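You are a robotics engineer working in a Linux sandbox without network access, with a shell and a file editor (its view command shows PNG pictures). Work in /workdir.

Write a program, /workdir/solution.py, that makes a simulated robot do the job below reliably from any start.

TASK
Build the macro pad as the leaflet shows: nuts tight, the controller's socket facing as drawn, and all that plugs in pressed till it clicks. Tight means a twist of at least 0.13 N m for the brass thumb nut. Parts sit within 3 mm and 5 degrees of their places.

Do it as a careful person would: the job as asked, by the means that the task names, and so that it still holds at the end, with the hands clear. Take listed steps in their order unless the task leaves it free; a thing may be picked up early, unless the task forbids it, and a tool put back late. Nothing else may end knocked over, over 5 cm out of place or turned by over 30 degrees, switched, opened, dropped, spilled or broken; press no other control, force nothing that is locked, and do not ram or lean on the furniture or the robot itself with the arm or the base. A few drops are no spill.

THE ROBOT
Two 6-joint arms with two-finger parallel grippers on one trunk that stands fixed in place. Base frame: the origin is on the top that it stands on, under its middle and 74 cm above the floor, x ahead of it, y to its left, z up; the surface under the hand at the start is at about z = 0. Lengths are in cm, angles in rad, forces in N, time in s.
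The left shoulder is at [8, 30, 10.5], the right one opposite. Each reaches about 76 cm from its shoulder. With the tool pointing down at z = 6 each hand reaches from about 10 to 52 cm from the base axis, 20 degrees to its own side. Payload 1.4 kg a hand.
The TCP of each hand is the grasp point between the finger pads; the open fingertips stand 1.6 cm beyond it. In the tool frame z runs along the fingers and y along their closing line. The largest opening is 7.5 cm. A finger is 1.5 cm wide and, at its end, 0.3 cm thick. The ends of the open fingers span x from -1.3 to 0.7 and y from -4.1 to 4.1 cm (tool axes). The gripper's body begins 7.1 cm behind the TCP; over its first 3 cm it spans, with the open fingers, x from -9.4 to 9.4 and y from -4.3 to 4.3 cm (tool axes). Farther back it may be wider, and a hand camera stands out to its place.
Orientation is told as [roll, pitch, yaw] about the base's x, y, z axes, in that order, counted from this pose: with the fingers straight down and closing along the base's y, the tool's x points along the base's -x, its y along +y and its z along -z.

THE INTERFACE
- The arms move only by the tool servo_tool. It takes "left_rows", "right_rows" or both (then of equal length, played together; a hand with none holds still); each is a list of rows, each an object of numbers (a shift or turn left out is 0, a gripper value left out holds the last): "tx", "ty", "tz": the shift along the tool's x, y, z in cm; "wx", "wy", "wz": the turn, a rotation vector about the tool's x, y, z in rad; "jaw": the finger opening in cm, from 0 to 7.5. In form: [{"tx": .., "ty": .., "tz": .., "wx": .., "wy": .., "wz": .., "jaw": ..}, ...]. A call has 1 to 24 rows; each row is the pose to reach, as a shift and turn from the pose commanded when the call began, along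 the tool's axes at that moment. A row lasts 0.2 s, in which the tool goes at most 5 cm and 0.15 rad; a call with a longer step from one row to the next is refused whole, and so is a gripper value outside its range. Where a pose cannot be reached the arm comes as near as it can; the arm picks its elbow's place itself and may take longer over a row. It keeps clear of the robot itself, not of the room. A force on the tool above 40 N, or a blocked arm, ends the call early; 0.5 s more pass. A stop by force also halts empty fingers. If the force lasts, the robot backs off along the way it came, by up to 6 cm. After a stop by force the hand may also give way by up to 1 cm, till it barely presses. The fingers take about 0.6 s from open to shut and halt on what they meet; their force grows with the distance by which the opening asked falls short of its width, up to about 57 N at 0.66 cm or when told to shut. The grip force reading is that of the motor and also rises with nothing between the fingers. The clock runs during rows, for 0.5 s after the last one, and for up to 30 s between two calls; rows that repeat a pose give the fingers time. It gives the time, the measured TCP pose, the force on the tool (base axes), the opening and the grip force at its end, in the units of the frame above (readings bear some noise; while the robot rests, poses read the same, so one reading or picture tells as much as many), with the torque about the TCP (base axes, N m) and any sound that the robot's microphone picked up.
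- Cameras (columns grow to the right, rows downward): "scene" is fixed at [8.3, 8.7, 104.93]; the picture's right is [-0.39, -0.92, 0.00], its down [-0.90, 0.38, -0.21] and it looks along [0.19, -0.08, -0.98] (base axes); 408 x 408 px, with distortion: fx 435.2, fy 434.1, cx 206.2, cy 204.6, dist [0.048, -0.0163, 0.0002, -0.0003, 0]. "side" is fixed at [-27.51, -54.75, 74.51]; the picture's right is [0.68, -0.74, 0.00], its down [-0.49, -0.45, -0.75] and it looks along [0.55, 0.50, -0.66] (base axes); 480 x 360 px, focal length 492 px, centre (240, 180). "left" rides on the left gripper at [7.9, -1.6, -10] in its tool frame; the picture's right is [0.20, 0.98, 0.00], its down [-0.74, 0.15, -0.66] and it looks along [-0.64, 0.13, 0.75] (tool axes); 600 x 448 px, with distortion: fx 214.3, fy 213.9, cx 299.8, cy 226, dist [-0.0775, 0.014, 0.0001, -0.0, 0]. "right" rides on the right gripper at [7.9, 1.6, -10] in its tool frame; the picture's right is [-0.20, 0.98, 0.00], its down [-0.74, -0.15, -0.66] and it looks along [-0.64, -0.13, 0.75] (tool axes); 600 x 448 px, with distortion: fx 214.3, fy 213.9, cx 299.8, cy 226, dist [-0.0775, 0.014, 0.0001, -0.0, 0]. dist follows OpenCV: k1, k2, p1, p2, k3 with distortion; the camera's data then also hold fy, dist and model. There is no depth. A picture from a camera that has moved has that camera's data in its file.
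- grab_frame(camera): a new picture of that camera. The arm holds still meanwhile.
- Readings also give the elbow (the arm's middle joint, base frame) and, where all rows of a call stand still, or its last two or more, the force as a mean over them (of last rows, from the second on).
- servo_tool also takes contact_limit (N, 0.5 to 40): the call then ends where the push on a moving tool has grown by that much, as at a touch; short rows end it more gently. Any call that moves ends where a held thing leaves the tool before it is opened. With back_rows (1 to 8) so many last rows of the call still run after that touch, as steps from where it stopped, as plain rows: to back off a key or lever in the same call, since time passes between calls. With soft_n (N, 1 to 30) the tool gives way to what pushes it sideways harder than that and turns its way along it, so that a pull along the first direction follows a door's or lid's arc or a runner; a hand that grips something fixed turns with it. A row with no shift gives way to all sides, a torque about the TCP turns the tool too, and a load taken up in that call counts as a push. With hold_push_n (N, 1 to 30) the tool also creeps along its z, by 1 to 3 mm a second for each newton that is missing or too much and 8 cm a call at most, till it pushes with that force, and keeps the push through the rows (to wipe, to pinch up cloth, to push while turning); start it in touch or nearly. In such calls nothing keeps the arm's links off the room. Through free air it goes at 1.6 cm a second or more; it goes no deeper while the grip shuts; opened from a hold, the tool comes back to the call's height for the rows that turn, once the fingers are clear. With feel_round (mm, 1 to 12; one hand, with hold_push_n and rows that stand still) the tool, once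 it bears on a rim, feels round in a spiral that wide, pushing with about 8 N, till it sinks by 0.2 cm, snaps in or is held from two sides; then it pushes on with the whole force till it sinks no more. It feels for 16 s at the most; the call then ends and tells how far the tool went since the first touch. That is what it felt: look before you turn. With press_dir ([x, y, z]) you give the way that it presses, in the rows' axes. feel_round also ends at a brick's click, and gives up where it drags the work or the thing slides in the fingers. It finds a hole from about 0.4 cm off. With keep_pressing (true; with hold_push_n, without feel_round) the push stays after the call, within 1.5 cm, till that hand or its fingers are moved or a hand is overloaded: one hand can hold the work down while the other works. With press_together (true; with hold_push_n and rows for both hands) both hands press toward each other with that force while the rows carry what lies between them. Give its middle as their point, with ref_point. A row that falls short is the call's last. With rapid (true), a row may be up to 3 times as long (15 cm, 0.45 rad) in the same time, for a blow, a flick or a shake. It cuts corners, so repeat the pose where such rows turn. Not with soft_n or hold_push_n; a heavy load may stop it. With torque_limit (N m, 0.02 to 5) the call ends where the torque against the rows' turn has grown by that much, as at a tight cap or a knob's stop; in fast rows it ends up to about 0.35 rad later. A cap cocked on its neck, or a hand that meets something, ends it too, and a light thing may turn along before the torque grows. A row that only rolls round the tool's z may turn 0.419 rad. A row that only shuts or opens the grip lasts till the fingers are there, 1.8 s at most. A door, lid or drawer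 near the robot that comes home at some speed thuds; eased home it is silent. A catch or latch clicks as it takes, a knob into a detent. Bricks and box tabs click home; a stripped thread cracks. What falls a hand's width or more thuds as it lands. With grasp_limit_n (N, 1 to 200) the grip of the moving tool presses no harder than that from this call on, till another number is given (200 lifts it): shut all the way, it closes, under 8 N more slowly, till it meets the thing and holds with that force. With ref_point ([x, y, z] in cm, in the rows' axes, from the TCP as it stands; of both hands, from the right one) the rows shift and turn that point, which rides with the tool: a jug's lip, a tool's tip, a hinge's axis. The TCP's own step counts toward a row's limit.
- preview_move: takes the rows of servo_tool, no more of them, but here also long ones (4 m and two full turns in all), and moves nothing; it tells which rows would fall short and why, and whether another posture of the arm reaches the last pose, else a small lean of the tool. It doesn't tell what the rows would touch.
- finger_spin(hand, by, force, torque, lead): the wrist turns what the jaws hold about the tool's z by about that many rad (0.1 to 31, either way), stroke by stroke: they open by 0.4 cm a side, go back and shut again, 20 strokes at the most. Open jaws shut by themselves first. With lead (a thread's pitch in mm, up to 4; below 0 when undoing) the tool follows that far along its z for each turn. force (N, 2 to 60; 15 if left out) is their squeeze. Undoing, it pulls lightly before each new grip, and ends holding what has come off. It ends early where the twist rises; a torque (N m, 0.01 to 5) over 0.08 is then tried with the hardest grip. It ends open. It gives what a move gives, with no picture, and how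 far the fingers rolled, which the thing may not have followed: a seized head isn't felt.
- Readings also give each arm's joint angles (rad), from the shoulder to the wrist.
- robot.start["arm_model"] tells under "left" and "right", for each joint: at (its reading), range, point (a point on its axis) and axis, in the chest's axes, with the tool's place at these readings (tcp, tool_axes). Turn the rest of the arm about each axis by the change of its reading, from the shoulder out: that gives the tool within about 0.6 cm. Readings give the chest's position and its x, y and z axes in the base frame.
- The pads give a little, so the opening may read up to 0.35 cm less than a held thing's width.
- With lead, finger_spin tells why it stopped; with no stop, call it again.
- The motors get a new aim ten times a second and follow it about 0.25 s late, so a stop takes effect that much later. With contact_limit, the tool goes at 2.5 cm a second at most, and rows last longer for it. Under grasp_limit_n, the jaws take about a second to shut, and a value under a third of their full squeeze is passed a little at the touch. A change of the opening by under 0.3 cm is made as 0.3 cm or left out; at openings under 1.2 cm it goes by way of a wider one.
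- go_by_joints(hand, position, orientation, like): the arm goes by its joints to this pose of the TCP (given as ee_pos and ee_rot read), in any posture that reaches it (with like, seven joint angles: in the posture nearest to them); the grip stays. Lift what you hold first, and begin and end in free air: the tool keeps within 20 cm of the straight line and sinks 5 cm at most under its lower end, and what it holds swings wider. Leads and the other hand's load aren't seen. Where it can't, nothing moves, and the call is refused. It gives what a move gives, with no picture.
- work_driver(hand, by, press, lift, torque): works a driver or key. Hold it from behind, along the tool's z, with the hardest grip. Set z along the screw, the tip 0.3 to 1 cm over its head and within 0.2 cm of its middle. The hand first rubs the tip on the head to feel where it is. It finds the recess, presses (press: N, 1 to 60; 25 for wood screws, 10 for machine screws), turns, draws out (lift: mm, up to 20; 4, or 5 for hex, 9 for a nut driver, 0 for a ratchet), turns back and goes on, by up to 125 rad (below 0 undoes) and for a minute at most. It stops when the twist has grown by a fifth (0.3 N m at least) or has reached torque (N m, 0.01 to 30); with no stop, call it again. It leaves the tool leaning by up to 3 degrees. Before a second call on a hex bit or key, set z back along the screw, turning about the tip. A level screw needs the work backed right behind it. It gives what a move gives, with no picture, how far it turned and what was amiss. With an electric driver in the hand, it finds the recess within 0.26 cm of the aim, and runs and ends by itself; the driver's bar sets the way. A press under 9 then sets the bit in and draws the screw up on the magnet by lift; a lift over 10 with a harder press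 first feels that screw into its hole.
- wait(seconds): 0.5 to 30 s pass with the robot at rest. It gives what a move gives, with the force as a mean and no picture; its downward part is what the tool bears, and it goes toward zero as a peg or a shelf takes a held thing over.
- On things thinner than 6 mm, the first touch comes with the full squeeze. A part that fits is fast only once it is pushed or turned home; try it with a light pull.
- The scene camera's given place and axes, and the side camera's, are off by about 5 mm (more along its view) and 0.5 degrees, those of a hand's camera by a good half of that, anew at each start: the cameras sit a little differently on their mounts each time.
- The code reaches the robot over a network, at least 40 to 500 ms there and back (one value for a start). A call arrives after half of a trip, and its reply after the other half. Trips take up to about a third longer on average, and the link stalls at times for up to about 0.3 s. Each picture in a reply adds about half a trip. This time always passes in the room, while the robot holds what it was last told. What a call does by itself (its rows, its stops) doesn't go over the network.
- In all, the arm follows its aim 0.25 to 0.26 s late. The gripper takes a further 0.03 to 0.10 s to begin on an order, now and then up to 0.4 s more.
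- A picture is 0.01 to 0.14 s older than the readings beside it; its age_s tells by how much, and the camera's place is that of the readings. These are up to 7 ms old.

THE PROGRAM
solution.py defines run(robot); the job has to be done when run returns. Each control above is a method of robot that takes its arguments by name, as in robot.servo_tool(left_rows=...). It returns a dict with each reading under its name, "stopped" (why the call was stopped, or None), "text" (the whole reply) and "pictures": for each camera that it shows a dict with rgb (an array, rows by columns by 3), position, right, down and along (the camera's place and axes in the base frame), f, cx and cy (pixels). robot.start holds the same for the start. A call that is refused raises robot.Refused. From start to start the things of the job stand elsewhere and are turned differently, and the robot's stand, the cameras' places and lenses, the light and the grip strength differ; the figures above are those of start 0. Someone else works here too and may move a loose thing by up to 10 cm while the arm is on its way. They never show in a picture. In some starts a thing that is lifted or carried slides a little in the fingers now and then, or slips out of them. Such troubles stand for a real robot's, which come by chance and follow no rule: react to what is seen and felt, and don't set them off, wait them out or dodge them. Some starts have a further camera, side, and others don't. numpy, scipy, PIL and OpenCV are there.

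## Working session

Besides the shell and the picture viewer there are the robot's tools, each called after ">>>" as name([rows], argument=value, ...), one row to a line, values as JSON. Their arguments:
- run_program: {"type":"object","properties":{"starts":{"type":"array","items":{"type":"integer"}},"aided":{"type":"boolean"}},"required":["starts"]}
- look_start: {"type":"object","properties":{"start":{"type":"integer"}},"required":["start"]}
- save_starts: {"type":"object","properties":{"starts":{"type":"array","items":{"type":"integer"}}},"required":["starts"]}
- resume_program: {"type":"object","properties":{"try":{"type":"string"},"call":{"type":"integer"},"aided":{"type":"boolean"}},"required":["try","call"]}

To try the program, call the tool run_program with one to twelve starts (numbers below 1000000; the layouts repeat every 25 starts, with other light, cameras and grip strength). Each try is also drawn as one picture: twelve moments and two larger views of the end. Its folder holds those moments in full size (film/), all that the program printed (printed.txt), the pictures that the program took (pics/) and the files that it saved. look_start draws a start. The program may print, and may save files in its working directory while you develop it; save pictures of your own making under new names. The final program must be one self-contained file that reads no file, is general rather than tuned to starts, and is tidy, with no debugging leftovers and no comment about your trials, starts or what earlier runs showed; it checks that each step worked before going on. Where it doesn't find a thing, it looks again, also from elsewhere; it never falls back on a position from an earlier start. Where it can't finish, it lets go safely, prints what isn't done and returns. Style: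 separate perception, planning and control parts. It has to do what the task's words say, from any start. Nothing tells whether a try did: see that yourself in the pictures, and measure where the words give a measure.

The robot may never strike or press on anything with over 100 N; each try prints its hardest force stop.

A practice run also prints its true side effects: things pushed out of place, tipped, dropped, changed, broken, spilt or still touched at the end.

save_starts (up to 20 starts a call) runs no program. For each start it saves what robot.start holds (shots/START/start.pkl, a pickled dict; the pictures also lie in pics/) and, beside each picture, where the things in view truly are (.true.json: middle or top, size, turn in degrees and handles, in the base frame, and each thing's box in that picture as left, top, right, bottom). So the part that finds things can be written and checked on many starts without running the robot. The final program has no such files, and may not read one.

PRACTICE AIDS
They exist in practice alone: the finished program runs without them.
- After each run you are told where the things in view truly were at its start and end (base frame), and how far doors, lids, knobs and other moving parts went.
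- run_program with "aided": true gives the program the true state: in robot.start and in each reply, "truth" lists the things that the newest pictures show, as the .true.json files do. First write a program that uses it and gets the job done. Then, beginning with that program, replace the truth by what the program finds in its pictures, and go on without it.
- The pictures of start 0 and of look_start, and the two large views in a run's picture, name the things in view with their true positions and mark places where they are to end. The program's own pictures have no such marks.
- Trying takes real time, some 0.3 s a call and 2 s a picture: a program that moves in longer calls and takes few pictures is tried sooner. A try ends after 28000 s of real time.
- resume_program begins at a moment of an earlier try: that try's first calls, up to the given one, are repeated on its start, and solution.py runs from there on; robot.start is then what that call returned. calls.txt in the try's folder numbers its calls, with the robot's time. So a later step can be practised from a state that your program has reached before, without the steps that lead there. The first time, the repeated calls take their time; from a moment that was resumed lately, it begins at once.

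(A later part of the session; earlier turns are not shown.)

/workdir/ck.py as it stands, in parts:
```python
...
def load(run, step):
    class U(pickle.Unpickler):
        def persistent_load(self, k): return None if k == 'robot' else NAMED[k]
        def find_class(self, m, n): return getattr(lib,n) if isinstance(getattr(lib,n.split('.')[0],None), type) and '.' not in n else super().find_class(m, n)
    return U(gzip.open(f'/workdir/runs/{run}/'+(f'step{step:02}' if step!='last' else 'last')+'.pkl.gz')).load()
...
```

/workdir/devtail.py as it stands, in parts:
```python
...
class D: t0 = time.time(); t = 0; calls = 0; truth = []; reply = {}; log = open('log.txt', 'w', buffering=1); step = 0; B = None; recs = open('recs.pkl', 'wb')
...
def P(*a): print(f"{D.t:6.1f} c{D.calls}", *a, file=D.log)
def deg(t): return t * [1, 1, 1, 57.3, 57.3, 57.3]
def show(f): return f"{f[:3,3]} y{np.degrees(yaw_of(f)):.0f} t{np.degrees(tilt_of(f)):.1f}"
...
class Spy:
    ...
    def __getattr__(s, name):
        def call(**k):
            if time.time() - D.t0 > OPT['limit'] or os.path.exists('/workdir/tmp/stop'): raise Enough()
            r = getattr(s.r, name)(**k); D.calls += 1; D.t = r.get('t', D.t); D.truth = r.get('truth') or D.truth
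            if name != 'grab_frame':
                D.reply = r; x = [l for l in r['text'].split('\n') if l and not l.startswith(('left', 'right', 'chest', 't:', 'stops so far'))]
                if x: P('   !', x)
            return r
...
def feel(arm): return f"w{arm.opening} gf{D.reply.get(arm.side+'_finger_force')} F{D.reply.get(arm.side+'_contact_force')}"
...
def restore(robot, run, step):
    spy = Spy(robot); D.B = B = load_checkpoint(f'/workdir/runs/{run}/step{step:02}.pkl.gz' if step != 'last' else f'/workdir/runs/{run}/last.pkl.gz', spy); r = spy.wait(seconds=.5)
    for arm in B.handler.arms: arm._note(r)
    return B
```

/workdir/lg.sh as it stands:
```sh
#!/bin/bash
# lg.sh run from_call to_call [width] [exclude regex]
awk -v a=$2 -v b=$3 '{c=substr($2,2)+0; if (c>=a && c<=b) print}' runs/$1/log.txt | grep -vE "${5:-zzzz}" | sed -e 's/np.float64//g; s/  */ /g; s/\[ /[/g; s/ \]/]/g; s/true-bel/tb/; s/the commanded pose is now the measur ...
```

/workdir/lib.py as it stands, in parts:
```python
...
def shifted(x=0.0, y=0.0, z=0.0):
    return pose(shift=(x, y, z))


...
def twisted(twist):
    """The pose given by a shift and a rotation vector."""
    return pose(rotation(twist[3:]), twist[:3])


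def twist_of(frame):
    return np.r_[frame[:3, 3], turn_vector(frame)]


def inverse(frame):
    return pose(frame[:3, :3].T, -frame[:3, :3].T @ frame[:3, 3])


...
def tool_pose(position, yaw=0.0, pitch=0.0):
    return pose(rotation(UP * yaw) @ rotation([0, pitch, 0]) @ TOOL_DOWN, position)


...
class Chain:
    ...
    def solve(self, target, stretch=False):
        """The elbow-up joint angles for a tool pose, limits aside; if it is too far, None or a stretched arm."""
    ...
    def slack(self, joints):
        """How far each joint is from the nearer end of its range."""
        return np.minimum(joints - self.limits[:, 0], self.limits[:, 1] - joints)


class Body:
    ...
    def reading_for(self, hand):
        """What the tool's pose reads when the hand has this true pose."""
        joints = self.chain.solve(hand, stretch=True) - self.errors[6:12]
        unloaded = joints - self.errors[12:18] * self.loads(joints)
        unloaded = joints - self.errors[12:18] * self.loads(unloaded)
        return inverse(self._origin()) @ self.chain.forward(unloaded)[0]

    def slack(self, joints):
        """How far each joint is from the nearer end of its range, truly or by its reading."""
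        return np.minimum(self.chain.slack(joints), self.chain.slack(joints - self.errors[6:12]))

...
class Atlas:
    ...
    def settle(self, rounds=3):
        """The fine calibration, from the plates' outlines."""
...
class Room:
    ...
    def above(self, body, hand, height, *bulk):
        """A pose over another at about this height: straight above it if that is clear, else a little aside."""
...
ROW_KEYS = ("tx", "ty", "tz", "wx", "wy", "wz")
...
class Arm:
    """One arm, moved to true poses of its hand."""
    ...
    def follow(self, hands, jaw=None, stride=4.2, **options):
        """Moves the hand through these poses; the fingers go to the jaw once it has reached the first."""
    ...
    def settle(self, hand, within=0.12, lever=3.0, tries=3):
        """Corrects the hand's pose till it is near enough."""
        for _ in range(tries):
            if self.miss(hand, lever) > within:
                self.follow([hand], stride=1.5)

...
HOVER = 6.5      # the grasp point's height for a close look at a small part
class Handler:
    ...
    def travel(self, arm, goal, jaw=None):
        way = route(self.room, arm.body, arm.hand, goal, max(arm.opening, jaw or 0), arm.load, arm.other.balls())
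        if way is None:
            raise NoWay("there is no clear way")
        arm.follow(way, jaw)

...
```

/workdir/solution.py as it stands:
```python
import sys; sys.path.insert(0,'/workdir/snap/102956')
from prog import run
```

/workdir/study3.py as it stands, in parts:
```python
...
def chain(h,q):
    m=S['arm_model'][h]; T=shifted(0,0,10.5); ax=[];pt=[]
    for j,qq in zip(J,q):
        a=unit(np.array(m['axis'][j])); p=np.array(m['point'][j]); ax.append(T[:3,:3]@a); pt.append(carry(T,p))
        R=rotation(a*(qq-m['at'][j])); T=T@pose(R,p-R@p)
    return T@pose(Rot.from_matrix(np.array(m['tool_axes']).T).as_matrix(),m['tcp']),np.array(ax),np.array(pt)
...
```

```bash
cd /workdir; cat ck.py rec.py mkexp.sh; cat > t4.py <<'E'
from ck import *
np.set_printoptions(suppress=True,linewidth=200,precision=2)
B=load('035_start1',21); b=B.handler.right.body; print(b.chain.limits.T, b.errors[:6], b.errors[6:12], b.errors[12:18])
def t(b,p,yaw,pitch=0):
    h=tool_pose(p,np.radians(yaw),pitch); j=b.chain.solve(h); r=b.reading_for(h); jr=b.chain.solve(r); 
    print(p,yaw,'true',j,'read',jr,'slack',None if jr is None else b.chain.slack(jr), r[:3,3])
t(b,[47.11,-44,1.96],99); t(b,[47.11,-44,2.68],99); t(b,[47,-44,6.5],-81); t(b,[46.4,-43.8,7.24],30)
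B=load('035_start4',22); b=B.handler.right.body; print(b.errors[:6], b.errors[6:12], b.errors[12:18])
t(b,[45.7,-55.4,2],215); t(b,[45.7,-55.4,3.8],215);t(b,[11.57,-38.26,7.52],-100,.4); t(b,[11.57,-35.8,2],-100,.4); t(b,[12.77,-35.85,5.47],-90,.4)
E
python3 t4.py
```

```text
from rec import *
import lib, gzip, time
def load(run, step):
    class U(pickle.Unpickler):
        def persistent_load(self, k): return None if k == 'robot' else NAMED[k]
        def find_class(self, m, n): return getattr(lib,n) if isinstance(getattr(lib,n.split('.')[0],None), type) and '.' not in n else super().find_class(m, n)
    return U(gzip.open(f'/workdir/runs/{run}/'+(f'step{step:02}' if step!='last' else 'last')+'.pkl.gz')).load()
def show(f): return f"{f[:3,3]} y{np.degrees(yaw_of(f)):.0f} t{np.degrees(tilt_of(f)):.1f}"
from lib import *
from dev import *
np.set_printoptions(suppress=True,linewidth=200,precision=2)
NAMED={t.name:t for t in LAYERS+PARTS}
def recs(run):
    f=open(glob.glob(f'/workdir/runs/{run}')[0]+'/recs.pkl','rb'); o=[]
    while True:
        try: o.append(pickle.load(f))
        except Exception: return o
def start(s): return pickle.load(open(f'/workdir/shots/{s%25}/start.pkl','rb'))
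def views_of(run, s, calibrated=True):
    """Views of a dev run, rebuilt from its pictures and records"""
    d=glob.glob(f'/workdir/runs/{run}')[0]; R=recs(run); S=start(s)
    fs=sorted(f[:-4] for f in glob.glob(d+'/pics/*.png') if not f.split('/')[-1].startswith('000'))
    B={k:Body(k,S) for k in ('left','right')}; out=[]
    class Lazy:
        def __len__(s): return min(len(R),len(fs))
        def __getitem__(s,i):
            if i>=len(s): raise IndexError
            r=R[i]; b=Body(r['side'],S); b.errors=r['errors']; b.mount=r['mount']; assert fs[i].endswith(r['side'])
            v=View(loadpic(fs[i]),b,r['reading'],r['opening'],r['balls'],r['table']); v.rec=r; v.file=fs[i]; return v
    return Lazy()
#!/bin/bash
# ./mkexp.sh < code  (code defines run(robot), with all of prog's names)
cd /workdir; ./build.sh || exit 1; d=/workdir/snap/$(date +%H%M%S); mkdir -p $d
(cat lib.py devtail.py; cat) > $d/prog.py
echo "import sys; sys.path.insert(0,'$d')
from prog import run" > solution.py; rm -f tmp/stop; cd tmp; python3 -c "import sys; sys.path.insert(0,'..'); import solution"
[[-2.58 -1.54  0.03 -1.54  0.03 -2.06]
 [ 3.02  2.06  3.05  1.54  3.11  2.06]] [-1.88 -0.36  0.22 -0.   -0.02 -0.  ] [-0.    0.    0.01 -0.11 -0.02 -0.  ] [ 0.    0.   -0.    0.02  0.01  0.  ]
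[47.11, -44, 1.96] 99 true [-0.23  0.61  1.45  1.08  1.57 -1.96] read [-0.21  0.7   1.32  1.23  1.59 -1.94] slack [2.37 1.36 1.28 0.31 1.52 0.12] [ 46.9  -43.45   1.61]
[47.11, -44, 2.68] 99 true [-0.23  0.6   1.43  1.11  1.57 -1.96] read [-0.21  0.69  1.3   1.25  1.59 -1.94] slack [2.37 1.37 1.26 0.28 1.52 0.12] [ 46.9  -43.45   2.34]
[47, -44, 6.5] -81 true [-0.41  0.77  1.    1.37  1.57  1.  ] read [-0.39  0.88  0.81  1.55  1.59  1.02] slack [ 2.2   1.18  0.78 -0.01  1.51  1.03] [ 46.81 -43.     6.43]
[46.4, -43.8, 7.24] 30 true [-0.26  0.78  0.95  1.41  1.57 -0.78] read [-0.24  0.91  0.73  1.6   1.59 -0.76] slack [ 2.35  1.15  0.69 -0.07  1.51  1.3 ] [ 46.14 -43.18   7.4 ]
[-0.19 -0.39  0.24  0.   -0.01 -0.  ] [-0.    0.01 -0.   -0.03 -0.02 -0.  ] [0.   0.   0.   0.01 0.01 0.  ]
[45.7, -55.4, 2] 215 true [-0.66  0.78  1.15  1.2   1.57  1.87] read [-0.65  0.78  1.15  1.22  1.59  1.88] slack [1.94 1.28 1.11 0.32 1.51 0.17] [ 45.68 -55.12   2.01]
[45.7, -55.4, 3.8] 215 true [-0.66  0.77  1.1   1.27  1.57  1.87] read [-0.65  0.77  1.09  1.28  1.59  1.89] slack [1.94 1.28 1.06 0.25 1.51 0.17] [ 45.67 -55.1    3.81]
[11.57, -38.26, 7.52] -100 true [-1.37 -0.15  2.31  1.36  1.43  0.35] read [-1.34 -0.17  2.32  1.38  1.44  0.38] slack [1.24 1.37 0.74 0.16 1.41 1.68] [ 11.55 -37.57   7.72]
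[11.57, -35.8, 2] -100 true [-1.34 -0.14  2.54  1.1   1.42  0.37] read [-1.31 -0.15  2.55  1.12  1.43  0.41] slack [1.27 1.39 0.5  0.41 1.4  1.65] [ 11.49 -35.16   2.13]
[12.77, -35.85, 5.47] -90 true [-1.18 -0.17  2.41  1.27  1.42  0.36] read [-1.15 -0.18  2.42  1.29  1.44  0.4 ] slack [1.44 1.36 0.63 0.25 1.4  1.66] [ 12.68 -35.24   5.63]
```

```bash
cd /workdir; cat vw.py; python3 vw.py 035_start4 243,255,257 3 1.5 "(150,100,450,400)"
```

```text
# vw.py run start call,call,... [cols] [scale] [box]: views with believed outlines
import sys
from rec import *
run,s=sys.argv[1],int(sys.argv[1].split('start')[1]); calls=eval('['+sys.argv[2]+']'); cols=int(sys.argv[3]); sc=float(sys.argv[4]); box=eval(sys.argv[5]) if len(sys.argv)>5 else (0,0,600,448)
V=views_of(run,s); R=recs(run); ims=[]
for c in calls:
    i=min(range(len(V)),key=lambda i:abs(R[i]['call']-c)); v=V[i]; r=v.rec
    im=(255*(v.raw[...,::-1]/255.)**.75).astype(np.uint8); im=up(im[box[1]:box[3],box[0]:box[2]],sc)
    def dots(P,col):
        for p in (v.project(P)-box[:2]+.5)*sc-.5:
            if np.abs(p).max()<5000: cv2.circle(im,tuple(int(x) for x in p.round()),0 if sc<1.5 else 1,col,-1)
    if len(sys.argv)<7:
        if r['thing']:
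            t=NAMED[r['thing']]; dots(carry(v.hand@r['held'],t.points if t in LAYERS else t.corners),(0,0,255))
        if r['pad'] is not None: t=NAMED[r['top']]; dots(carry(r['pad']@shifted(z=LAYER_TOP[t]),t.points),(0,255,255))
    ims.append(cv2.putText(im,f"c{r['call']} {r['where']}",(3,14),0,.5,(0,255,255)))
cv2.imwrite('v/a.png',montage(ims,cols))
```

View /workdir/v/a.png

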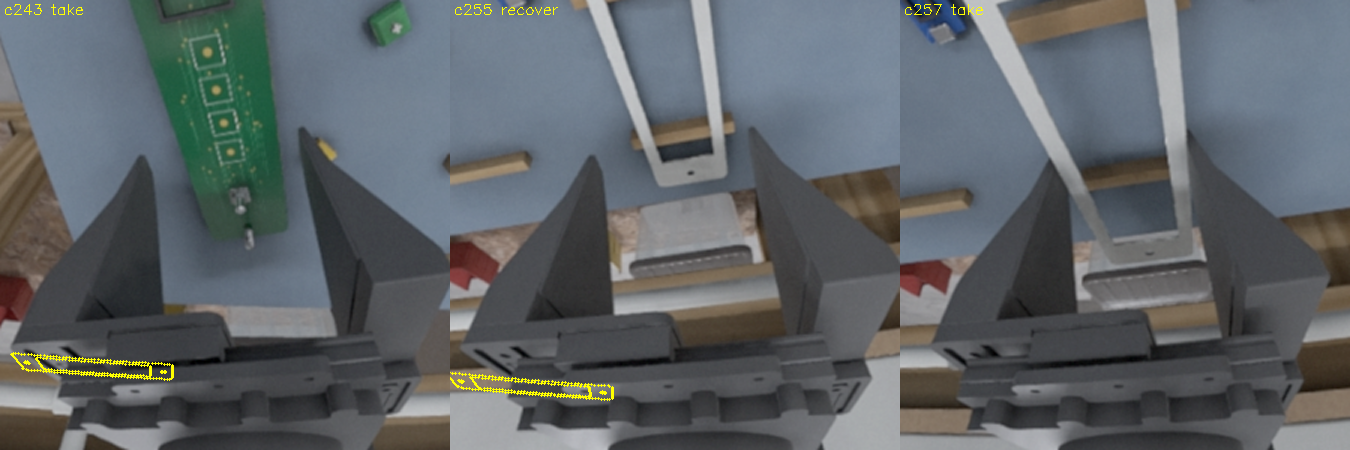

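```bash
cd /workdir; ls runs/035_start4/pics | grep png | sort -n | sed -n '5,8p;$p'; sed -i "s|fs=sorted(f\[:-4\] for f in glob.glob(d+'/pics/\*.png') if not f.split('/')\[-1\].startswith('000'))|fs=sorted((f[:-4] for f in glob.glob(d+'/pics/*.png') if not f.split('/')[-1].startswith('000')),key=lambda f:int(f.split('/')[-1].split('_')[0]))|" rec.py; python3 vw.py 035_start4 243,255,257 3 1.5 "(150,100,450,400)"
```

```text
002_left.png
005_left.png
007_left.png
010_left.png
1193_right.png
```

View /workdir/v/a.png

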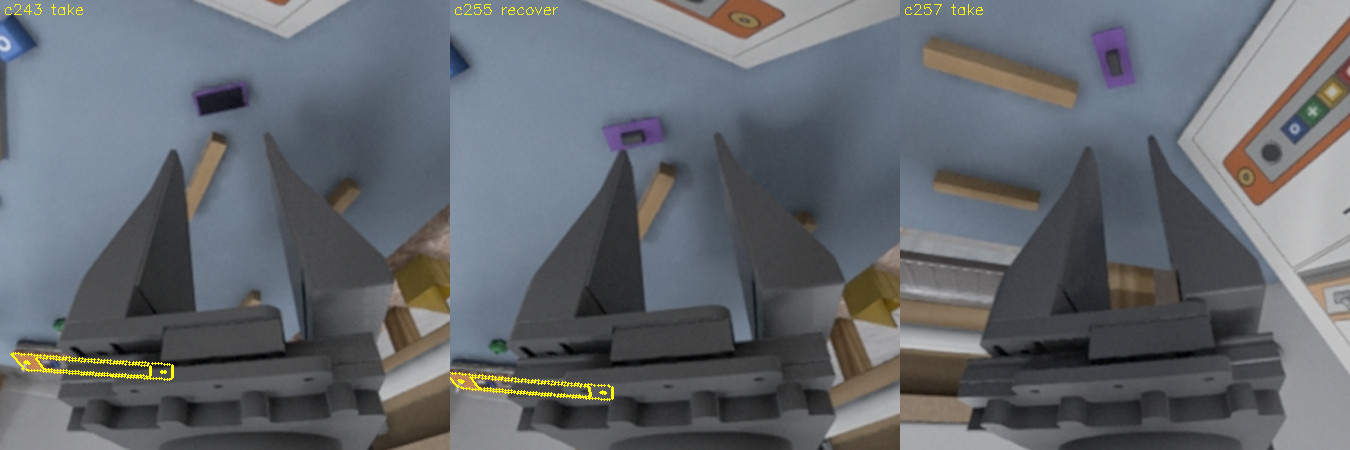

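```bash
cd /workdir; ./mkexp.sh <<'E'
def run(robot):
    s = 1 if os.getcwd().endswith('1') or 'start1' in os.getcwd() else 4
    P(os.getcwd())
    B = restore(robot, f'035_start{s}', 21 if s == 1 else 22); H = B.handler; arm = H.right
    old = Arm.play
    def play(a, rows, **k):
        r0 = a.reading; last = rows[-1]; goal = r0 @ twisted(np.array([last.get(x, 0) for x in ROW_KEYS]))
        pv = robot.preview_move(right_rows=rows)['text'] if a is arm else ''
        t = D.t
        try: return old(a, rows, **k)
        finally:
            P(' play', len(rows), f'{D.t - t:.1f}s miss', deg(twist_of(inverse(goal) @ a.reading)), 'J', D.reply.get('right_joint angles'), 'want', a.body.chain.solve(goal), feel(a), '|', pv[:400].replace('\n', ' / '))
            x = [l for l in D.reply['text'].split('\n') if l.startswith(('left', 'right')) and not l.split(':')[0].split('_', 1)[-1] in ('ee_pos', 'ee_rot', 'contact_force', 'torque', 'width', 'finger_force', 'joint angles', 'elbow')]
            if x: P('   ?', x)
    Arm.play = play
    def go(p, yaw, pitch=0):
        P('GO', p, yaw, pitch); hand = tool_pose(p, np.radians(yaw), pitch)
        try:
            H.travel(arm, H.room.above(arm.body, hand, HOVER, 2.6), 2.6)
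            arm.follow([shifted(z=2.6) @ hand], stride=2.5); near = shifted(z=1.4) @ hand
            arm.follow([near], stride=2.0); arm.settle(near, .1)
            arm.follow([hand], stride=.7); arm.settle(hand, .09, tries=2); P('   at', show(arm.hand))
            arm.follow([shifted(z=2.5) @ arm.hand])
        except Trouble: pass
    if s == 1:
        go([47.11, -44, 1.96], 99); go([47.11, -44, 1.96], -81); go([47.3, -44, 1.96], 10, .4); go([56, -15.4, 3], 124, .55); go([49.8, -65.3, 3], 8, -.7)
    else:
        go([45.7, -55.4, 2.0], 215); go([11.5, -35.8, 2], -100, .4); go([11.5, -35.8, 2], -100, -.4); go([11.7, -36.1, 2], -82, -.55)
E
```

```text
(no output)
```

>>> run_program(starts=[1])

```text
start 1: the program ran to its end; ended at 36 s after 35 calls; force stops 0; side effects: none; picture: runs/036_start1/film.png
truly, at the start (base frame, cm): macro pad base middle [24.2, -38.0, 1.6], turned -90.0 degrees; cork sheet middle [39.6, -38.0, 1.3], turned -90.0 degrees; green circuit board middle [9.4, -57.4, 1.7], turned -27.0 degrees; white spacer middle [39.1, -61.6, 1.3], turned -88.0 degrees; macro pad switch plate middle [22.8, -13.6, 1.4], turned -89.0 degrees; orange top frame middle [39.6, -14.5, 1.4], turned -90.0 degrees; brass thumb nut middle [30.1, -34.1, 0.7], turned -126.0 degrees; brass thumb nut middle [31.0, -17.6, 0.7], turned 25.0 degrees; blue controller board middle [5.6, -52.1, 0.6], turned 99.0 degrees; small display middle [30.5, -63.3, 0.5], turned -53.0 degrees; red key switch middle [28.7, -21.8, 0.8], turned -55.0 degrees; yellow key switch middle [33.4, -42.1, 0.8], turned 131.0 degrees; green key switch middle [17.6, -40.5, 0.8], turned -159.0 degrees; blue key switch middle [24.0, -61.4, 0.8], turned 139.0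 degrees; red keycap middle [15.6, -10.4, 0.6], turned -38.0 degrees; yellow keycap middle [31.6, -28.7, 0.6], turned 50.0 degrees
truly, at the end (base frame, cm): macro pad base middle [24.2, -38.0, 1.6], turned -90.0 degrees; cork sheet middle [39.6, -38.0, 1.3], turned -90.0 degrees; green circuit board middle [9.4, -57.4, 1.7], turned -27.0 degrees; white spacer middle [39.1, -61.6, 1.3], turned -88.0 degrees; macro pad switch plate middle [22.8, -13.6, 1.4], turned -89.0 degrees; orange top frame middle [39.6, -14.5, 1.4], turned -90.0 degrees; brass thumb nut middle [30.1, -34.1, 0.7], turned -126.0 degrees; brass thumb nut middle [31.0, -17.6, 0.7], turned 25.0 degrees; blue controller board middle [5.6, -52.1, 0.6], turned 99.0 degrees; small display middle [30.5, -63.3, 0.5], turned -53.0 degrees; red key switch middle [28.7, -21.8, 0.8], turned -55.0 degrees; yellow key switch middle [33.4, -42.1, 0.8], turned 131.0 degrees; green key switch middle [17.6, -40.5, 0.8], turned -159.0 degrees; blue key switch middle [24.0, -61.4, 0.8], turned 139.0 degrees; red keycap middle [15.6, -10.4, 0.6], turned -38.0 degrees; yellow keycap middle [31.6, -28.7, 0.6], turned 50.0 degrees
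```

```bash
cd /workdir; cat runs/036_start1/log.txt | cut -c1-420 | sed -e 's/  */ /g'
```

```text
 0.0 c0 /workdir/runs/036_start1
 1.3 c1 GO [47.11, -44, 1.96] 99 0
 5.8 c2 play 15 4.5s miss [-0.12 0.01 -0.12 0.44 -0.09 -0.1 ] J [-0.213, 0.665, 0.0, 1.187, 1.388, 1.588, -1.944] want [-0.21 0.68 1.18 1.39 1.59 -1.94] w2.65 gf0.1 F[2.7, 0.0, 0.8] | every row is in reach
 5.8 c2 ? ["right joints allow a turn about the tool's z of: [0.873, 0.0]"]
 7.5 c3 play 1 1.7s miss [-0.04 0.03 -0.08 0.04 -0.04 -0.04] J [-0.215, 0.681, 0.0, 1.239, 1.326, 1.59, -1.944] want [-0.21 0.68 1.24 1.32 1.59 -1.94] w2.65 gf0.0 F[-1.5, 0.6, 0.8] | every row is in reach
 7.5 c3 ? ["right joints allow a turn about the tool's z of: [1.396, 0.0]"]
 9.3 c4 play 1 1.8s miss [ 0.04 -0.03 -0.18 0.04 -0.04 -0.04] J [-0.215, 0.691, 0.0, 1.265, 1.288, 1.592, -1.944] want [-0.21 0.69 1.28 1.28 1.59 -1.94] w2.65 gf0.0 F[-0.1, 0.4, -0.1] | every row is in reach
 9.3 c4 ? ["right joints allow a turn about the tool's z of: [4.014, 0.0]"]
 11.0 c5 play 1 1.7s miss [ 0.13 -0.08 -0.09 0.04 0.13 -0.02] J [-0.215, 0.691, 0.0, 1.269, 1.281, 1.593, -1.944] want [-0.21 0.69 1.28 1.28 1.59 -1.94] w2.65 gf0.0 F[0.5, -0.6, 1.0] | every row is in reach
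 11.0 c5 ? ["right joints allow a turn about the tool's z of: [4.014, 0.0]"]
 12.7 c6 play 1 1.7s miss [-0.06 0.04 0.24 -0.25 0.08 -0.08] J [-0.213, 0.691, 0.0, 1.285, 1.274, 1.593, -1.944] want [-0.21 0.69 1.28 1.28 1.59 -1.94] w2.65 gf0.0 F[0.5, 0.8, -0.1] | every row is in reach
 12.7 c6 ? ["right joints allow a turn about the tool's z of: [4.014, 0.0]"]
 14.3 c7 play 1 1.6s miss [ 0.04 0.12 0.22 -0.36 -0.06 0.19] J [-0.216, 0.691, 0.0, 1.281, 1.278, 1.593, -1.943] want [-0.21 0.69 1.28 1.28 1.59 -1.94] w2.65 gf0.1 F[-1.6, 0.7, -0.2] | every row is in reach
 14.3 c7 ? ["right joints allow a turn about the tool's z of: [4.014, 0.0]"]
 16.4 c8 play 2 2.1s miss [ 0.01 -0.16 -0.14 0.15 0.14 -0.08] J [-0.213, 0.7, 0.0, 1.307, 1.232, 1.593, -1.944] want [-0.21 0.7 1.32 1.23 1.59 -1.94] w2.65 gf0.1 F[-1.9, 0.8, 0.3] | every row is in reach
 16.4 c8 ? ["right joints allow a turn about the tool's z of: [4.014, 0.0]"]
 18.1 c9 play 1 1.7s miss [-0.03 0.13 0.14 -0.25 -0.17 0.06] J [-0.216, 0.7, 0.0, 1.319, 1.23, 1.59, -1.943] want [-0.21 0.7 1.32 1.23 1.59 -1.94] w2.65 gf0.1 F[-3.1, 1.2, 0.3] | every row is in reach
 18.1 c9 ? ["right joints allow a turn about the tool's z of: [4.014, 0.0]"]
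 19.8 c10 play 1 1.7s miss [ 0.02 -0.05 0.03 0.04 0.25 -0.01] J [-0.213, 0.7, 0.0, 1.316, 1.227, 1.595, -1.943] want [-0.21 0.7 1.32 1.23 1.59 -1.94] w2.65 gf0.1 F[0.3, 0.3, -0.1] | every row is in reach
 19.8 c10 ? ["right joints allow a turn about the tool's z of: [4.014, 0.0]"]
 19.8 c10 at [ 47.16 -44.01 1.93] y-81 t179.8
 21.5 c11 play 1 1.7s miss [ 0.04 0.12 0.39 -0.39 -0.41 0.07] J [-0.216, 0.688, 0.0, 1.251, 1.312, 1.592, -1.944] want [-0.21 0.68 1.25 1.31 1.6 -1.94] w2.65 gf0.0 F[0.0, -0.1, -0.7] | every row is in reach
 21.5 c11 ? ["right joints allow a turn about the tool's z of: [1.571, 0.0]"]
 21.5 c11 GO [47.11, -44, 1.96] -81 0
 24.2 c12 play 24 2.7s miss [ -0.46 -0.43 -0.47 -0.93 6.69 -146.19] J [-0.213, 0.735, 0.0, 0.972, 1.529, 1.592, -1.613] want [-0.38 0.82 0.84 1.49 1.58 0.77] w2.65 gf0.1 F[2.4, -0.3, 0.9] | right hand would fall short: row 9, 10, 20, 21 (row 9: joint 4 at its end (1 is at the shoulder); short by 0.2 cm and 0.07 rad; another posture of the arm reaches the last pose)
 24.2 c12 ? ['right hand out of reach, approached as far as the arm can: row 5 (row 5: joint 4 at its end (1 is at the shoulder); short by 0.2 cm and 0.07 rad)', "right joints allow a turn about the tool's z of: [0.0, -0.349]"]
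 26.0 c13 play 21 1.8s miss [ -0.38 -0.67 -2.17 1.28 -1.05 -150.54] J [-0.213, 0.761, 0.0, 0.937, 1.534, 1.588, -1.429] want [-0.39 0.89 0.8 1.56 1.59 1.03] w2.65 gf0.1 F[-0.3, 0.9, -0.4] | right hand would fall short: row 2, 3, 4, 5, 6, 7, 8, 9, 10, 11, 12, 13, 14, 15, 16, 17, 18, 19 (row 2: joint 4 at its end (1 is at the shoulder); short by 0.2 cm and 0.087 rad; no clear posture reaches the last 
 26.0 c13 ? ['right hand out of reach, approached as far as the arm can: row 2 (row 2: joint 4 at its end (1 is at the shoulder); short by 0.2 cm and 0.087 rad)', "right joints allow a turn about the tool's z of: [0.0, -0.524]"]
 28.0 c14 play 18 2.0s miss [ -0.12 -0.89 -3.5 0.8 -1.64 -136.61] J [-0.216, 0.799, 0.0, 0.895, 1.529, 1.587, -1.189] want [-0.39 0.88 0.89 1.47 1.59 1.03] w2.65 gf0.1 F[4.4, -1.1, 0.5] | right hand would fall short: row 2, 3, 4, 5, 6, 7, 8, 9, 10, 11, 12, 13, 14, 15 (row 2: joint 4 at its end (1 is at the shoulder); short by 0.2 cm and 0.052 rad; another posture of the arm reaches the last pose)
 28.0 c14 ? ['right hand out of reach, approached as far as the arm can: row 2 (row 2: joint 4 at its end (1 is at the shoulder); short by 0.2 cm and 0.052 rad)', "right joints allow a turn about the tool's z of: [0.0, -0.873]"]
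 30.1 c15 play 17 2.1s miss [ 0.15 -1.02 -4.05 0.89 -1.83 -120.71] J [-0.223, 0.848, 0.0, 0.838, 1.538, 1.592, -0.92] want [-0.39 0.88 0.94 1.42 1.59 1.03] w2.65 gf0.1 F[-0.3, -0.3, -0.5] | right hand would fall short: row 3, 4, 5, 6, 7, 8, 9, 10, 11, 12 (row 3: joint 4 at its end (1 is at the shoulder); short by 0.3 cm and 0.14 rad; another posture of the arm reaches the last pose)
 30.1 c15 ? ['right hand out of reach, approached as far as the arm can: row 3 (row 3: joint 4 at its end (1 is at the shoulder); short by 0.2 cm and 0.14 rad)', "right joints allow a turn about the tool's z of: [0.0, -1.047]"]
 30.1 c15 TROUBLE the arm did not get there ['_run_module_as_main', '_run_code', '<module>', 'go', 'follow']
 30.1 c15 fingers [ 46.57 -43.68 7.38] y-140 t178.7 w2.65 gf0.1 F[-0.3, -0.3, -0.5]
 30.1 c15 GO [47.3, -44, 1.96] 10 0.4
 31.8 c16 play 8 1.7s miss [ -2.81 -0.78 -4.4 -1.26 -15.57 -30.35] J [-0.225, 0.845, 0.0, 0.841, 1.534, 1.593, -0.92] want [-0.23 0.95 0.87 1.6 1.77 -0.37] w2.65 gf0.0 F[4.8, -1.0, 1.4] | right hand would fall short: row 1, 8 (row 1: joint 4 at its end (1 is at the shoulder); short by 1.0 cm and 0.0 rad; no clear posture reaches the last pose from here; it does with the tool turned by [-0.244, -0.035, 0.08
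 31.8 c16 ? ['right hand out of reach, approached as far as the arm can: row 1 (row 1: joint 4 at its end (1 is at the shoulder); short by 0.9 cm and 0.0 rad)', "right joints allow a turn about the tool's z of: [0.0, -1.047]"]
 31.8 c16 TROUBLE the arm did not get there ['_run_code', '<module>', 'go', 'travel', 'follow']
 31.8 c16 fingers [ 46.54 -43.79 7.45] y-140 t178.7 w2.65 gf0.0 F[4.8, -1.0, 1.4]
 31.8 c16 GO [56, -15.4, 3] 124 0.55
 33.5 c17 play 22 1.7s miss [ 13.4 23.79 9.77 -23.85 -29.02 81.93] J [-0.227, 0.834, 0.0, 0.857, 1.527, 1.59, -0.922] want [ 0.51 1.23 0.32 1.63 2.13 -1.67] w2.65 gf0.0 F[2.4, -0.9, 0.2] | right hand would fall short: row 1 (row 1: joint 4 at its end (1 is at the shoulder); short by 0.9 cm and 0.0 rad; no clear posture reaches the last pose from here; it does with the tool turned by [0.14, -0.175, 0.14] ra
 33.5 c17 ? ['right hand out of reach, approached as far as the arm can: row 1 (row 1: joint 4 at its end (1 is at the shoulder); short by 1.0 cm and 0.0 rad)', "right joints allow a turn about the tool's z of: [0.0, -1.047]"]
 33.5 c17 TROUBLE the arm did not get there ['_run_code', '<module>', 'go', 'travel', 'follow']
 33.5 c17 fingers [ 46.41 -43.75 7.52] y-140 t178.5 w2.65 gf0.0 F[2.4, -0.9, 0.2]
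 33.5 c17 GO [49.8, -65.3, 3] 8 -0.7
 35.3 c18 play 9 1.8s miss [ 0.67 21.19 -1.7 -9.12 40.06 -31.68] J [-0.225, 0.834, 0.0, 0.853, 1.536, 1.59, -0.92] want [-0.75 1.02 0.63 1.09 1.07 -0.76] w2.65 gf0.1 F[-3.6, 1.4, -1.3] | right hand would fall short: row 1, 2 (row 1: joint 4 at its end (1 is at the shoulder); short by 0.8 cm and 0.0 rad; another posture of the arm reaches the last pose)
 35.3 c18 ? ['right hand out of reach, approached as far as the arm can: row 1 (row 1: joint 4 at its end (1 is at the shoulder); short by 0.7 cm and 0.0 rad)', "right joints allow a turn about the tool's z of: [0.0, -1.047]"]
 35.3 c18 TROUBLE the arm did not get there ['_run_code', '<module>', 'go', 'travel', 'follow']
 35.3 c18 fingers [ 46.32 -43.69 7.63] y-140 t178.6 w2.65 gf0.1 F[-3.6, 1.4, -1.3]
```

```bash
cd /workdir; sed -n 542,570p runs/035_start1/calls.txt | tr '\n' ';'; sed -i "s/if l and not l.startswith(('left', 'right', 'chest', 't:', 'stops so far'))/if l and not l.startswith(('left_', 'right_', 'left joints', 'right joints', 'chest', 't:', 'stops so far'))/" devtail.py; python3 vw.py 035_start1 544,552,561,570,572 5 1.1 "(150,60,450,400)"; grep -n "cwd" -r devtail.py; cp snap/$(ls snap | tail -1)/prog.py /dev/null; cat solution.py
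```

```text
542 1017.6 s grab_frame;543 1022.0 s servo_tool;544 1022.6 s grab_frame;545 1024.5 s servo_tool;546 1025.6 s servo_tool;547 1026.8 s servo_tool;548 1028.1 s servo_tool;549 1029.3 s servo_tool;550 1030.7 s servo_tool;551 1032.3 s servo_tool;552 1032.8 s grab_frame;553 1035.2 s servo_tool;554 1036.7 s servo_tool;555 1037.2 s grab_frame;556 1039.4 s servo_tool;557 1041.0 s servo_tool;558 1042.3 s servo_tool;559 1042.7 s grab_frame;560 1045.7 s servo_tool;561 1046.2 s grab_frame;562 1047.8 s servo_tool;563 1049.1 s servo_tool;564 1050.5 s servo_tool;565 1051.7 s servo_tool;566 1053.0 s servo_tool;567 1054.5 s servo_tool;568 1055.7 s servo_tool;569 1057.3 s servo_tool;570 1057.8 s grab_frame;import sys; sys.path.insert(0,'/workdir/snap/114026')
from prog import run
```

View /workdir/v/a.png

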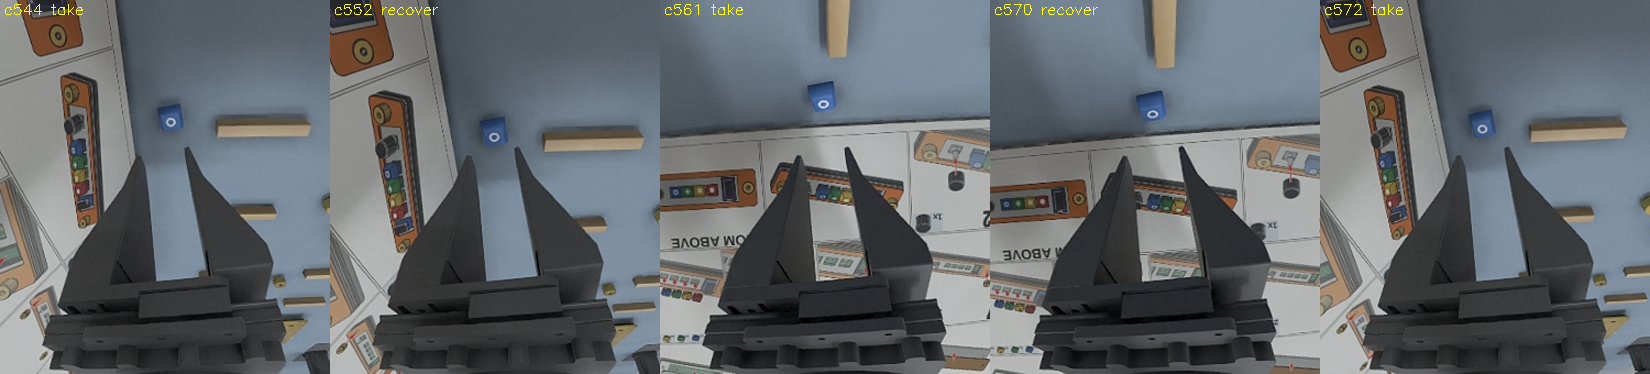

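```bash
cd /workdir; ./lg.sh 035_start12 290 610 330 "heard|  pad|confirm|  put|= " | sed -e 's/ F\[[^]]*\]//; s/gf[0-9.]* //'
```

```text
 472.3 c294 closed w0.89 [0.05 -0.07 0.01 0.05 -0.09 0.04]
 473.9 c296 in hand ok 17/18 [0.12 0.01 0.01 0.09 -0.22 -0.24] tb [-0.07 0.08 -0.03] dy-0 tilt0
 473.9 c296 taken w0.89 held [-0.01 -0.07 0. 0.22 -0.09 0.24] tb [-0.06 0.09 -0.03] dy-0 tilt0
 477.1 c298 in hand ok 13/17 [-0.02 -0. -0. 0.08 0.02 0.38] tb [-0.13 -0.03 -0.15] dy0 tilt0
 482.4 c304 in hand ok 12/17 [0. -0. -0. 0.01 0.07 0.27] tb [-0.04 -0. -0.07] dy-0 tilt0
 482.4 c304 rim [0.01 0.54 0.5] held moved [-0.11 -0.02 0.14] w0.89 tb [-0.1 0.03 0.07] dy-0 tilt0 yaw 90
 484.8 c305 seek True 1 [0.02 -0.01 0.14]
 489.0 c308 home True [0.06 -0. -0.01] w0.89 tb [-0.16 0.04 0.08] dy-0 tilt0
 491.2 c310 take display [10.26 2.74 0.] y101 t0.0 right cost 1.9 yaw 0 at [0. 0. 2.01] pitch 0 fit=True touch=False
 504.3 c322 in hand NO 7/22 [-0.39 0. -0.01 -0.38 0.17 1.97] tb [-0.28 0.43 0.18] dy-2 tilt11
 504.3 c322 taken w2.85 held [-0.11 0. 0.1 0. 0. 0.] tb [-0.28 0.43 0.18] dy-2 tilt11
 507.0 c324 in hand NO 10/22 [-0.43 0. -0. -0.76 0.44 4.] tb [-0.03 0.46 0.19] dy-2 tilt11
 510.6 c328 in hand NO 10/23 [0.09 -0. 0. 0.52 -0.05 -3.57] tb [-0.03 0.41 0.2] dy-1 tilt11
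 510.6 c328 rim [-0.04 0.44 0.38] held moved [0. 0. -0.01] w2.81 tb [-0.03 0.42 0.19] dy-1 tilt11 yaw -180
 539.1 c342 seek False 14 [0.13 0. 0.4] [-0.05 0.1 0.4] [-0.09 0.05 0.4] [0.07 -0.12 0.4] [-0. -0.03 0.39] [-0.14 -0.1 0.39] [-0.04 0.07 0.4] [0.11 0. 0.39] [0.07 0.11 0.4] [0.12 -0.04 0.4] [0. -0.05 0.39] [0.02 -0.26 0.39] [-0.32 0.01 0.39] [0.17 0.02 0.4]
 540.5 c344 in hand NO 7/23 [-0.01 -0. -0. 0.09 0.01 -0.58] tb [-0.08 0.36 0.06] dy-1 tilt12
 545.7 c350 in hand NO 7/26 [0.17 0. 0. -0.01 -0.1 0.1] tb [0.03 0.38 0.16] dy-1 tilt11
 545.7 c350 rim [-0.04 -0.33 0.38] held moved [-0.02 -0. 0.03] w2.81 tb [0.02 0.36 0.19] dy-1 tilt11 yaw 180
 574.2 c364 seek False 14 [-0.08 -0.01 0.37] [0.16 -0.05 0.36] [0.09 0.02 0.38] [0.05 0.01 0.38] [0.02 -0.02 0.36] [-0.05 0.06 0.38] [-0.03 -0.11 0.38] [-0. 0.18 0.37] [0.08 -0.08 0.37] [0.1 0.11 0.37] [-0.18 0.07 0.36] [-0.06 -0.18 0.4] [-0.18 -0.08 0.38] [0.13 -0.26 0.37]
 575.6 c366 in hand NO 6/23 [-0.12 -0. -0. 0.04 0.03 -0.18] tb [-0.09 0.39 0.19] dy-1 tilt12
 580.0 c371 in hand NO 7/22 [0.1 -0. 0. 0.04 -0.06 -0.25] tb [-0.07 0.49 0.18] dy-1 tilt12
 580.0 c371 rim [0.04 0.39 0.38] held moved [0.02 0. -0.02] w2.81 tb [-0.07 0.51 0.16] dy-1 tilt12 yaw -180
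 586.3 c374 seek True 3 [0.09 0.1 0.37] [-0.03 0.03 0.37] [0.23 -0.14 0.17]
 592.0 c378 home False [0.3 -0.04 -0.] w2.81 tb [-0.1 0.44 0.14] dy-1 tilt11
 592.0 c378 TROUBLE the display does not go into its seat [   'plug', 'insert']
 592.0 c378 held [23.91 -15.74 1.97] y85 t1.2 tb [-0.1 0.44 0.14] dy-1 tilt11 w2.81 gf55.6
 592.0 c378 put display [32. -18. 0.] y85 t0.0
 599.6 c384 take display [32.06 -18.02 0.] y85 t0.0 right cost 0.3 yaw 0 at [0. 0. 2.01] pitch 0 fit=True touch=False
 609.2 c395 in hand ok 22/22 [-0.1 0. 0.01 -0.32 1.38 1.62] tb [-0.06 0.08 0.09] dy2 tilt5
 609.2 c395 taken w2.89 held [0.18 0. -0.01 0.32 1.38 -1.62] tb [-0.06 0.08 0.09] dy2 tilt5
 611.2 c397 in hand ok 16/22 [0.06 0. -0. -0.24 -0.04 0.67] tb [0.02 -0.09 0.19] dy2 tilt5
 614.7 c401 in hand ok 22/22 [-0.01 0. -0.01 -0.13 -0.5 0.91] tb [0.02 -0. 0.12] dy3 tilt4
 614.7 c401 rim [0.01 0.35 0.38] held moved [0.08 0.01 -0.05] w2.89 tb [0.03 0.03 0.08] dy3 tilt4 yaw -178
 617.0 c402 seek True 1 [0.02 -0.04 0.16]
 621.3 c405 home True [0.02 -0. 0.01] w2.89 tb [-0.02 0.01 0.15] dy3 tilt4
 623.9 c407 take red switch [6.62 -16.68 0.] y45 t0.0 right cost 0.3 yaw 0 at [0. 0. 2.34] pitch 0 fit=True touch=False
 636.6 c420 in hand NO 9/16 [0.08 -0. 0. 0.19 -0.04 -1.32] tb [-0.07 0.02 0.05] dy0 tilt1
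 636.6 c420 taken w1.33 held [0.07 0. 0.1 0. 0. 0.] tb [-0.07 0.02 0.05] dy0 tilt1
 639.8 c422 in hand NO 10/16 [0.08 -0. -0. 0.22 -0.12 -1.5] tb [-0.05 0.04 0.02] dy0 tilt1
 643.5 c426 in hand NO 8/16 [0.07 -0. 0. 0.07 -0.01 -0.51] tb [-0.04 0. 0.06] dy0 tilt1
 643.5 c426 rim [0. 0.47 0.5] held moved [-0.02 -0. 0.04] w1.33 tb [-0.04 -0.02 0.1] dy0 tilt1 yaw -180
 672.1 c440 seek False 14 [0.07 0.09 0.48] [-0.06 -0.02 0.5] [0.06 -0.14 0.49] [0.06 -0.12 0.49] [-0.09 0.05 0.48] [-0.05 0.1 0.48] [0.12 -0.06 0.47] [0.04 -0.18 0.48] [-0.16 -0.04 0.49] [0.02 0.09 0.51] [0.14 0.05 0.49] [-0.03 -0.09 0.49] [-0.19 0.18 0.47] [-0.08 0.19 0.48]
 673.5 c442 in hand ok 11/14 [0.02 0. 0. -0.02 -0.01 0.14] tb [-0.02 -0.07 0.07] dy-0 tilt1
 678.0 c447 in hand ok 13/14 [-0.02 0. -0. -0.05 -0.04 0.3] tb [-0.02 -0.01 0.1] dy-0 tilt1
 678.0 c447 rim [-0.2 -0.26 0.5] held moved [0. 0. -0.] w1.33 tb [-0.02 -0.01 0.1] dy-0 tilt1 yaw -180
 706.7 c461 seek False 14 [-0.1 -0.09 0.29] [0.03 0.04 0.49] [0.11 -0.05 0.51] [-0.11 0.16 0.48] [-0.02 0. 0.49] [0.12 -0. 0.51] [0.03 -0.1 0.49] [-0.09 0.2 0.48] [-0.11 0.09 0.49] [0.13 0.04 0.53] [-0. 0.2 0.48] [-0.18 0.08 0.47] [0.07 -0.21 0.48] [0.22 0.05 0.51]
 708.1 c463 in hand NO 10/16 [0.09 -0. -0. 0.13 -0.1 -0.87] tb [-0.14 -0.04 0.04] dy1 tilt0
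 713.5 c469 in hand ok 8/12 [-0.03 -0. -0. 0.11 -0.15 -0.66] tb [-0.07 -0.07 0.1] dy-0 tilt1
 713.5 c469 rim [-0.09 0.49 0.5] held moved [-0.03 -0. -0.] w1.33 tb [-0.07 -0.07 0.1] dy-0 tilt1 yaw -180
 720.0 c472 seek True 3 [0.04 -0.01 0.5] [-0.12 -0.1 0.35] [-0.05 -0.04 0.12]
 722.8 c474 home True [-0.12 -0.1 0.06] w1.33 tb [-0.09 -0.04 0.05] dy-0 tilt1
 725.0 c476 take yellow switch [22.75 -49.65 0.] y89 t0.0 right cost 0.5 yaw -90 at [0. 0. 2.34] pitch 0 fit=True touch=False
 728.6 c478 take yellow switch [17.37 -48.72 0.] y99 t0.0 right cost 0.3 yaw 90 at [0. 0. 2.34] pitch 0 fit=True touch=False
 746.3 c491 in hand ok 9/12 [-0.21 0. -0.01 -0.24 -0.02 1.49] tb [0.23 0.03 0.23] dy1 tilt7
 746.3 c491 taken w1.41 held [-0. 0.23 0.06 0.02 0.24 -1.49] tb [0.23 0.03 0.23] dy1 tilt7
 755.2 c494 in hand ok 8/12 [-0.01 -0. -0. -0.02 -0.14 0.07] tb [0.04 -0.26 0.31] dy1 tilt7
 759.8 c499 in hand ok 11/12 [0.01 0. -0. -0.08 -0.09 0.4] tb [-0.04 -0.28 0.3] dy2 tilt7
 759.8 c499 rim [-0.05 0.32 0.5] held moved [0.07 0.01 -0.11] w1.41 tb [-0.03 -0.21 0.2] dy2 tilt7 yaw -178
 776.3 c507 seek True 8 [0.11 -0.06 0.5] [-0.07 -0.03 0.4] [-0.07 -0.06 0.29] [-0.2 0.11 0.5] [-0.01 0.02 0.41] [0.05 0.08 0.45] [-0.05 -0.01 0.37] [-0.07 -0.09 0.26]
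 782.0 c511 home False [-0.05 -0.02 -0.01] w1.41 tb [-0.07 -0.03 0.2] dy2 tilt6
 783.4 c513 in hand ok 11/14 [0.02 0. 0. -0.16 0.01 0.97] tb [0.04 -0.13 0.14] dy3 tilt7
 788.8 c519 in hand ok 9/13 [-0.02 -0. -0. -0.03 -0.09 0.12] tb [-0.08 -0.12 0.2] dy3 tilt7
 788.8 c519 rim [-0.03 -0.49 0.5] held moved [0.05 0.01 -0.1] w1.41 tb [-0.06 -0.06 0.1] dy3 tilt7 yaw -177
 817.3 c533 seek False 14 [-0.12 -0.09 0.35] [-0. 0. 0.55] [0.06 -0. 0.59] [-0.04 0.14 0.58] [0.07 -0.08 0.59] [-0.11 0.08 0.6] [0.04 -0.17 0.6] [-0.11 -0.12 0.48] [0.09 0.04 0.61] [-0.19 0.12 0.58] [-0.21 0.03 0.58] [0.2 -0.06 0.59] [0.09 0.16 0.61] [0.05 -0.17 0.59]
 818.7 c535 in hand NO 7/14 [0.1 0.01 -0. -0.18 -0.14 1.14] tb [0.03 -0.05 -0.01] dy3 tilt7
 824.1 c541 in hand ok 11/13 [-0. -0. 0. 0.02 0. -0.27] tb [0.01 -0.06 0.09] dy2 tilt6
 824.1 c541 rim [-0.05 0.47 0.5] held moved [-0.06 -0.01 0.09] w1.41 tb [-0. -0.12 0.17] dy2 tilt6 yaw -177
 852.7 c555 seek False 14 [-0.02 0.05 0.47] [0.02 -0.12 0.46] [-0.09 -0.04 0.41] [0.01 -0.07 0.49] [-0.02 0.06 0.47] [0.07 0.01 0.47] [-0.1 0.01 0.45] [-0.16 -0.09 0.3] [0.15 -0.13 0.5] [-0.09 0.12 0.51] [-0.02 -0.24 0.5] [-0. 0.05 0.46] [0.12 0.08 0.5] [-0.12 0.16 0.49]
 852.7 c555 TROUBLE the yellow switch does not go into its seat [   'plug', 'insert']
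 852.7 c555 held [23.81 -19.79 1.66] y-4 t0.2 tb [-0.01 -0.11 0.19] dy2 tilt6 w1.41 gf55.8
 852.7 c555 put yellow switch [32. -18. 0.] y-4 t0.0
 860.2 c561 take yellow switch [32.02 -18.11 0.] y-4 t0.0 right cost 0.3 yaw 0 at [0. 0. 2.34] pitch 0 fit=True touch=False
 872.7 c573 in hand NO 10/16 [-0.02 0. -0. -0.03 -0.02 0.3] tb [0.02 -0.04 -0.01] dy-0 tilt2
 872.7 c573 taken w1.37 held [-0.01 0. 0.14 0. 0. 0.] tb [0.02 -0.04 -0.01] dy-0 tilt2
 876.5 c575 in hand NO 6/15 [-0. 0. -0. -0.19 -0.1 1.25] tb [-0.04 -0.02 0.02] dy-0 tilt2
 882.0 c581 in hand ok 13/16 [-0.01 -0. -0. 0.14 -0.03 -1.04] tb [-0.02 -0.12 0.04] dy-1 tilt2
 882.0 c581 rim [-0.3 0.41 0.5] held moved [-0.05 -0.01 0.06] w1.37 tb [-0.03 -0.16 0.11] dy-1 tilt2 yaw 180
 886.3 c583 seek True 2 [-0.01 -0.04 0.37] [-0.01 -0.03 0.2]
 889.1 c585 home True [-0.04 -0.01 0.02] w1.33 tb [-0.1 -0.04 0.09] dy-1 tilt2
 891.8 c587 take green switch [46.56 -0.3 0.] y36 t0.0 left cost 1.3 yaw 180 at [-0.31 0. 1.94] pitch 11 fit=False touch=False
 912.9 c602 in hand ok 9/11 [-0.04 0. -0.01 -0.26 -0.09 0.84] tb [0.06 0.01 0.09] dy-0 tilt1
 912.9 c602 taken w1.44 held [-0.1 -0. 0.04 -0.08 0.09 -0.88] tb [0.06 0.01 0.09] dy-0 tilt1
 912.9 c602 put green switch [32. -10. 0.] y36 t0.0
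 922.1 c609 take green switch [31.9 -10.06 0.] y36 t0.0 right cost 0.1 yaw 0 at [0. 0. 2.34] pitch 0 fit=True touch=False
```

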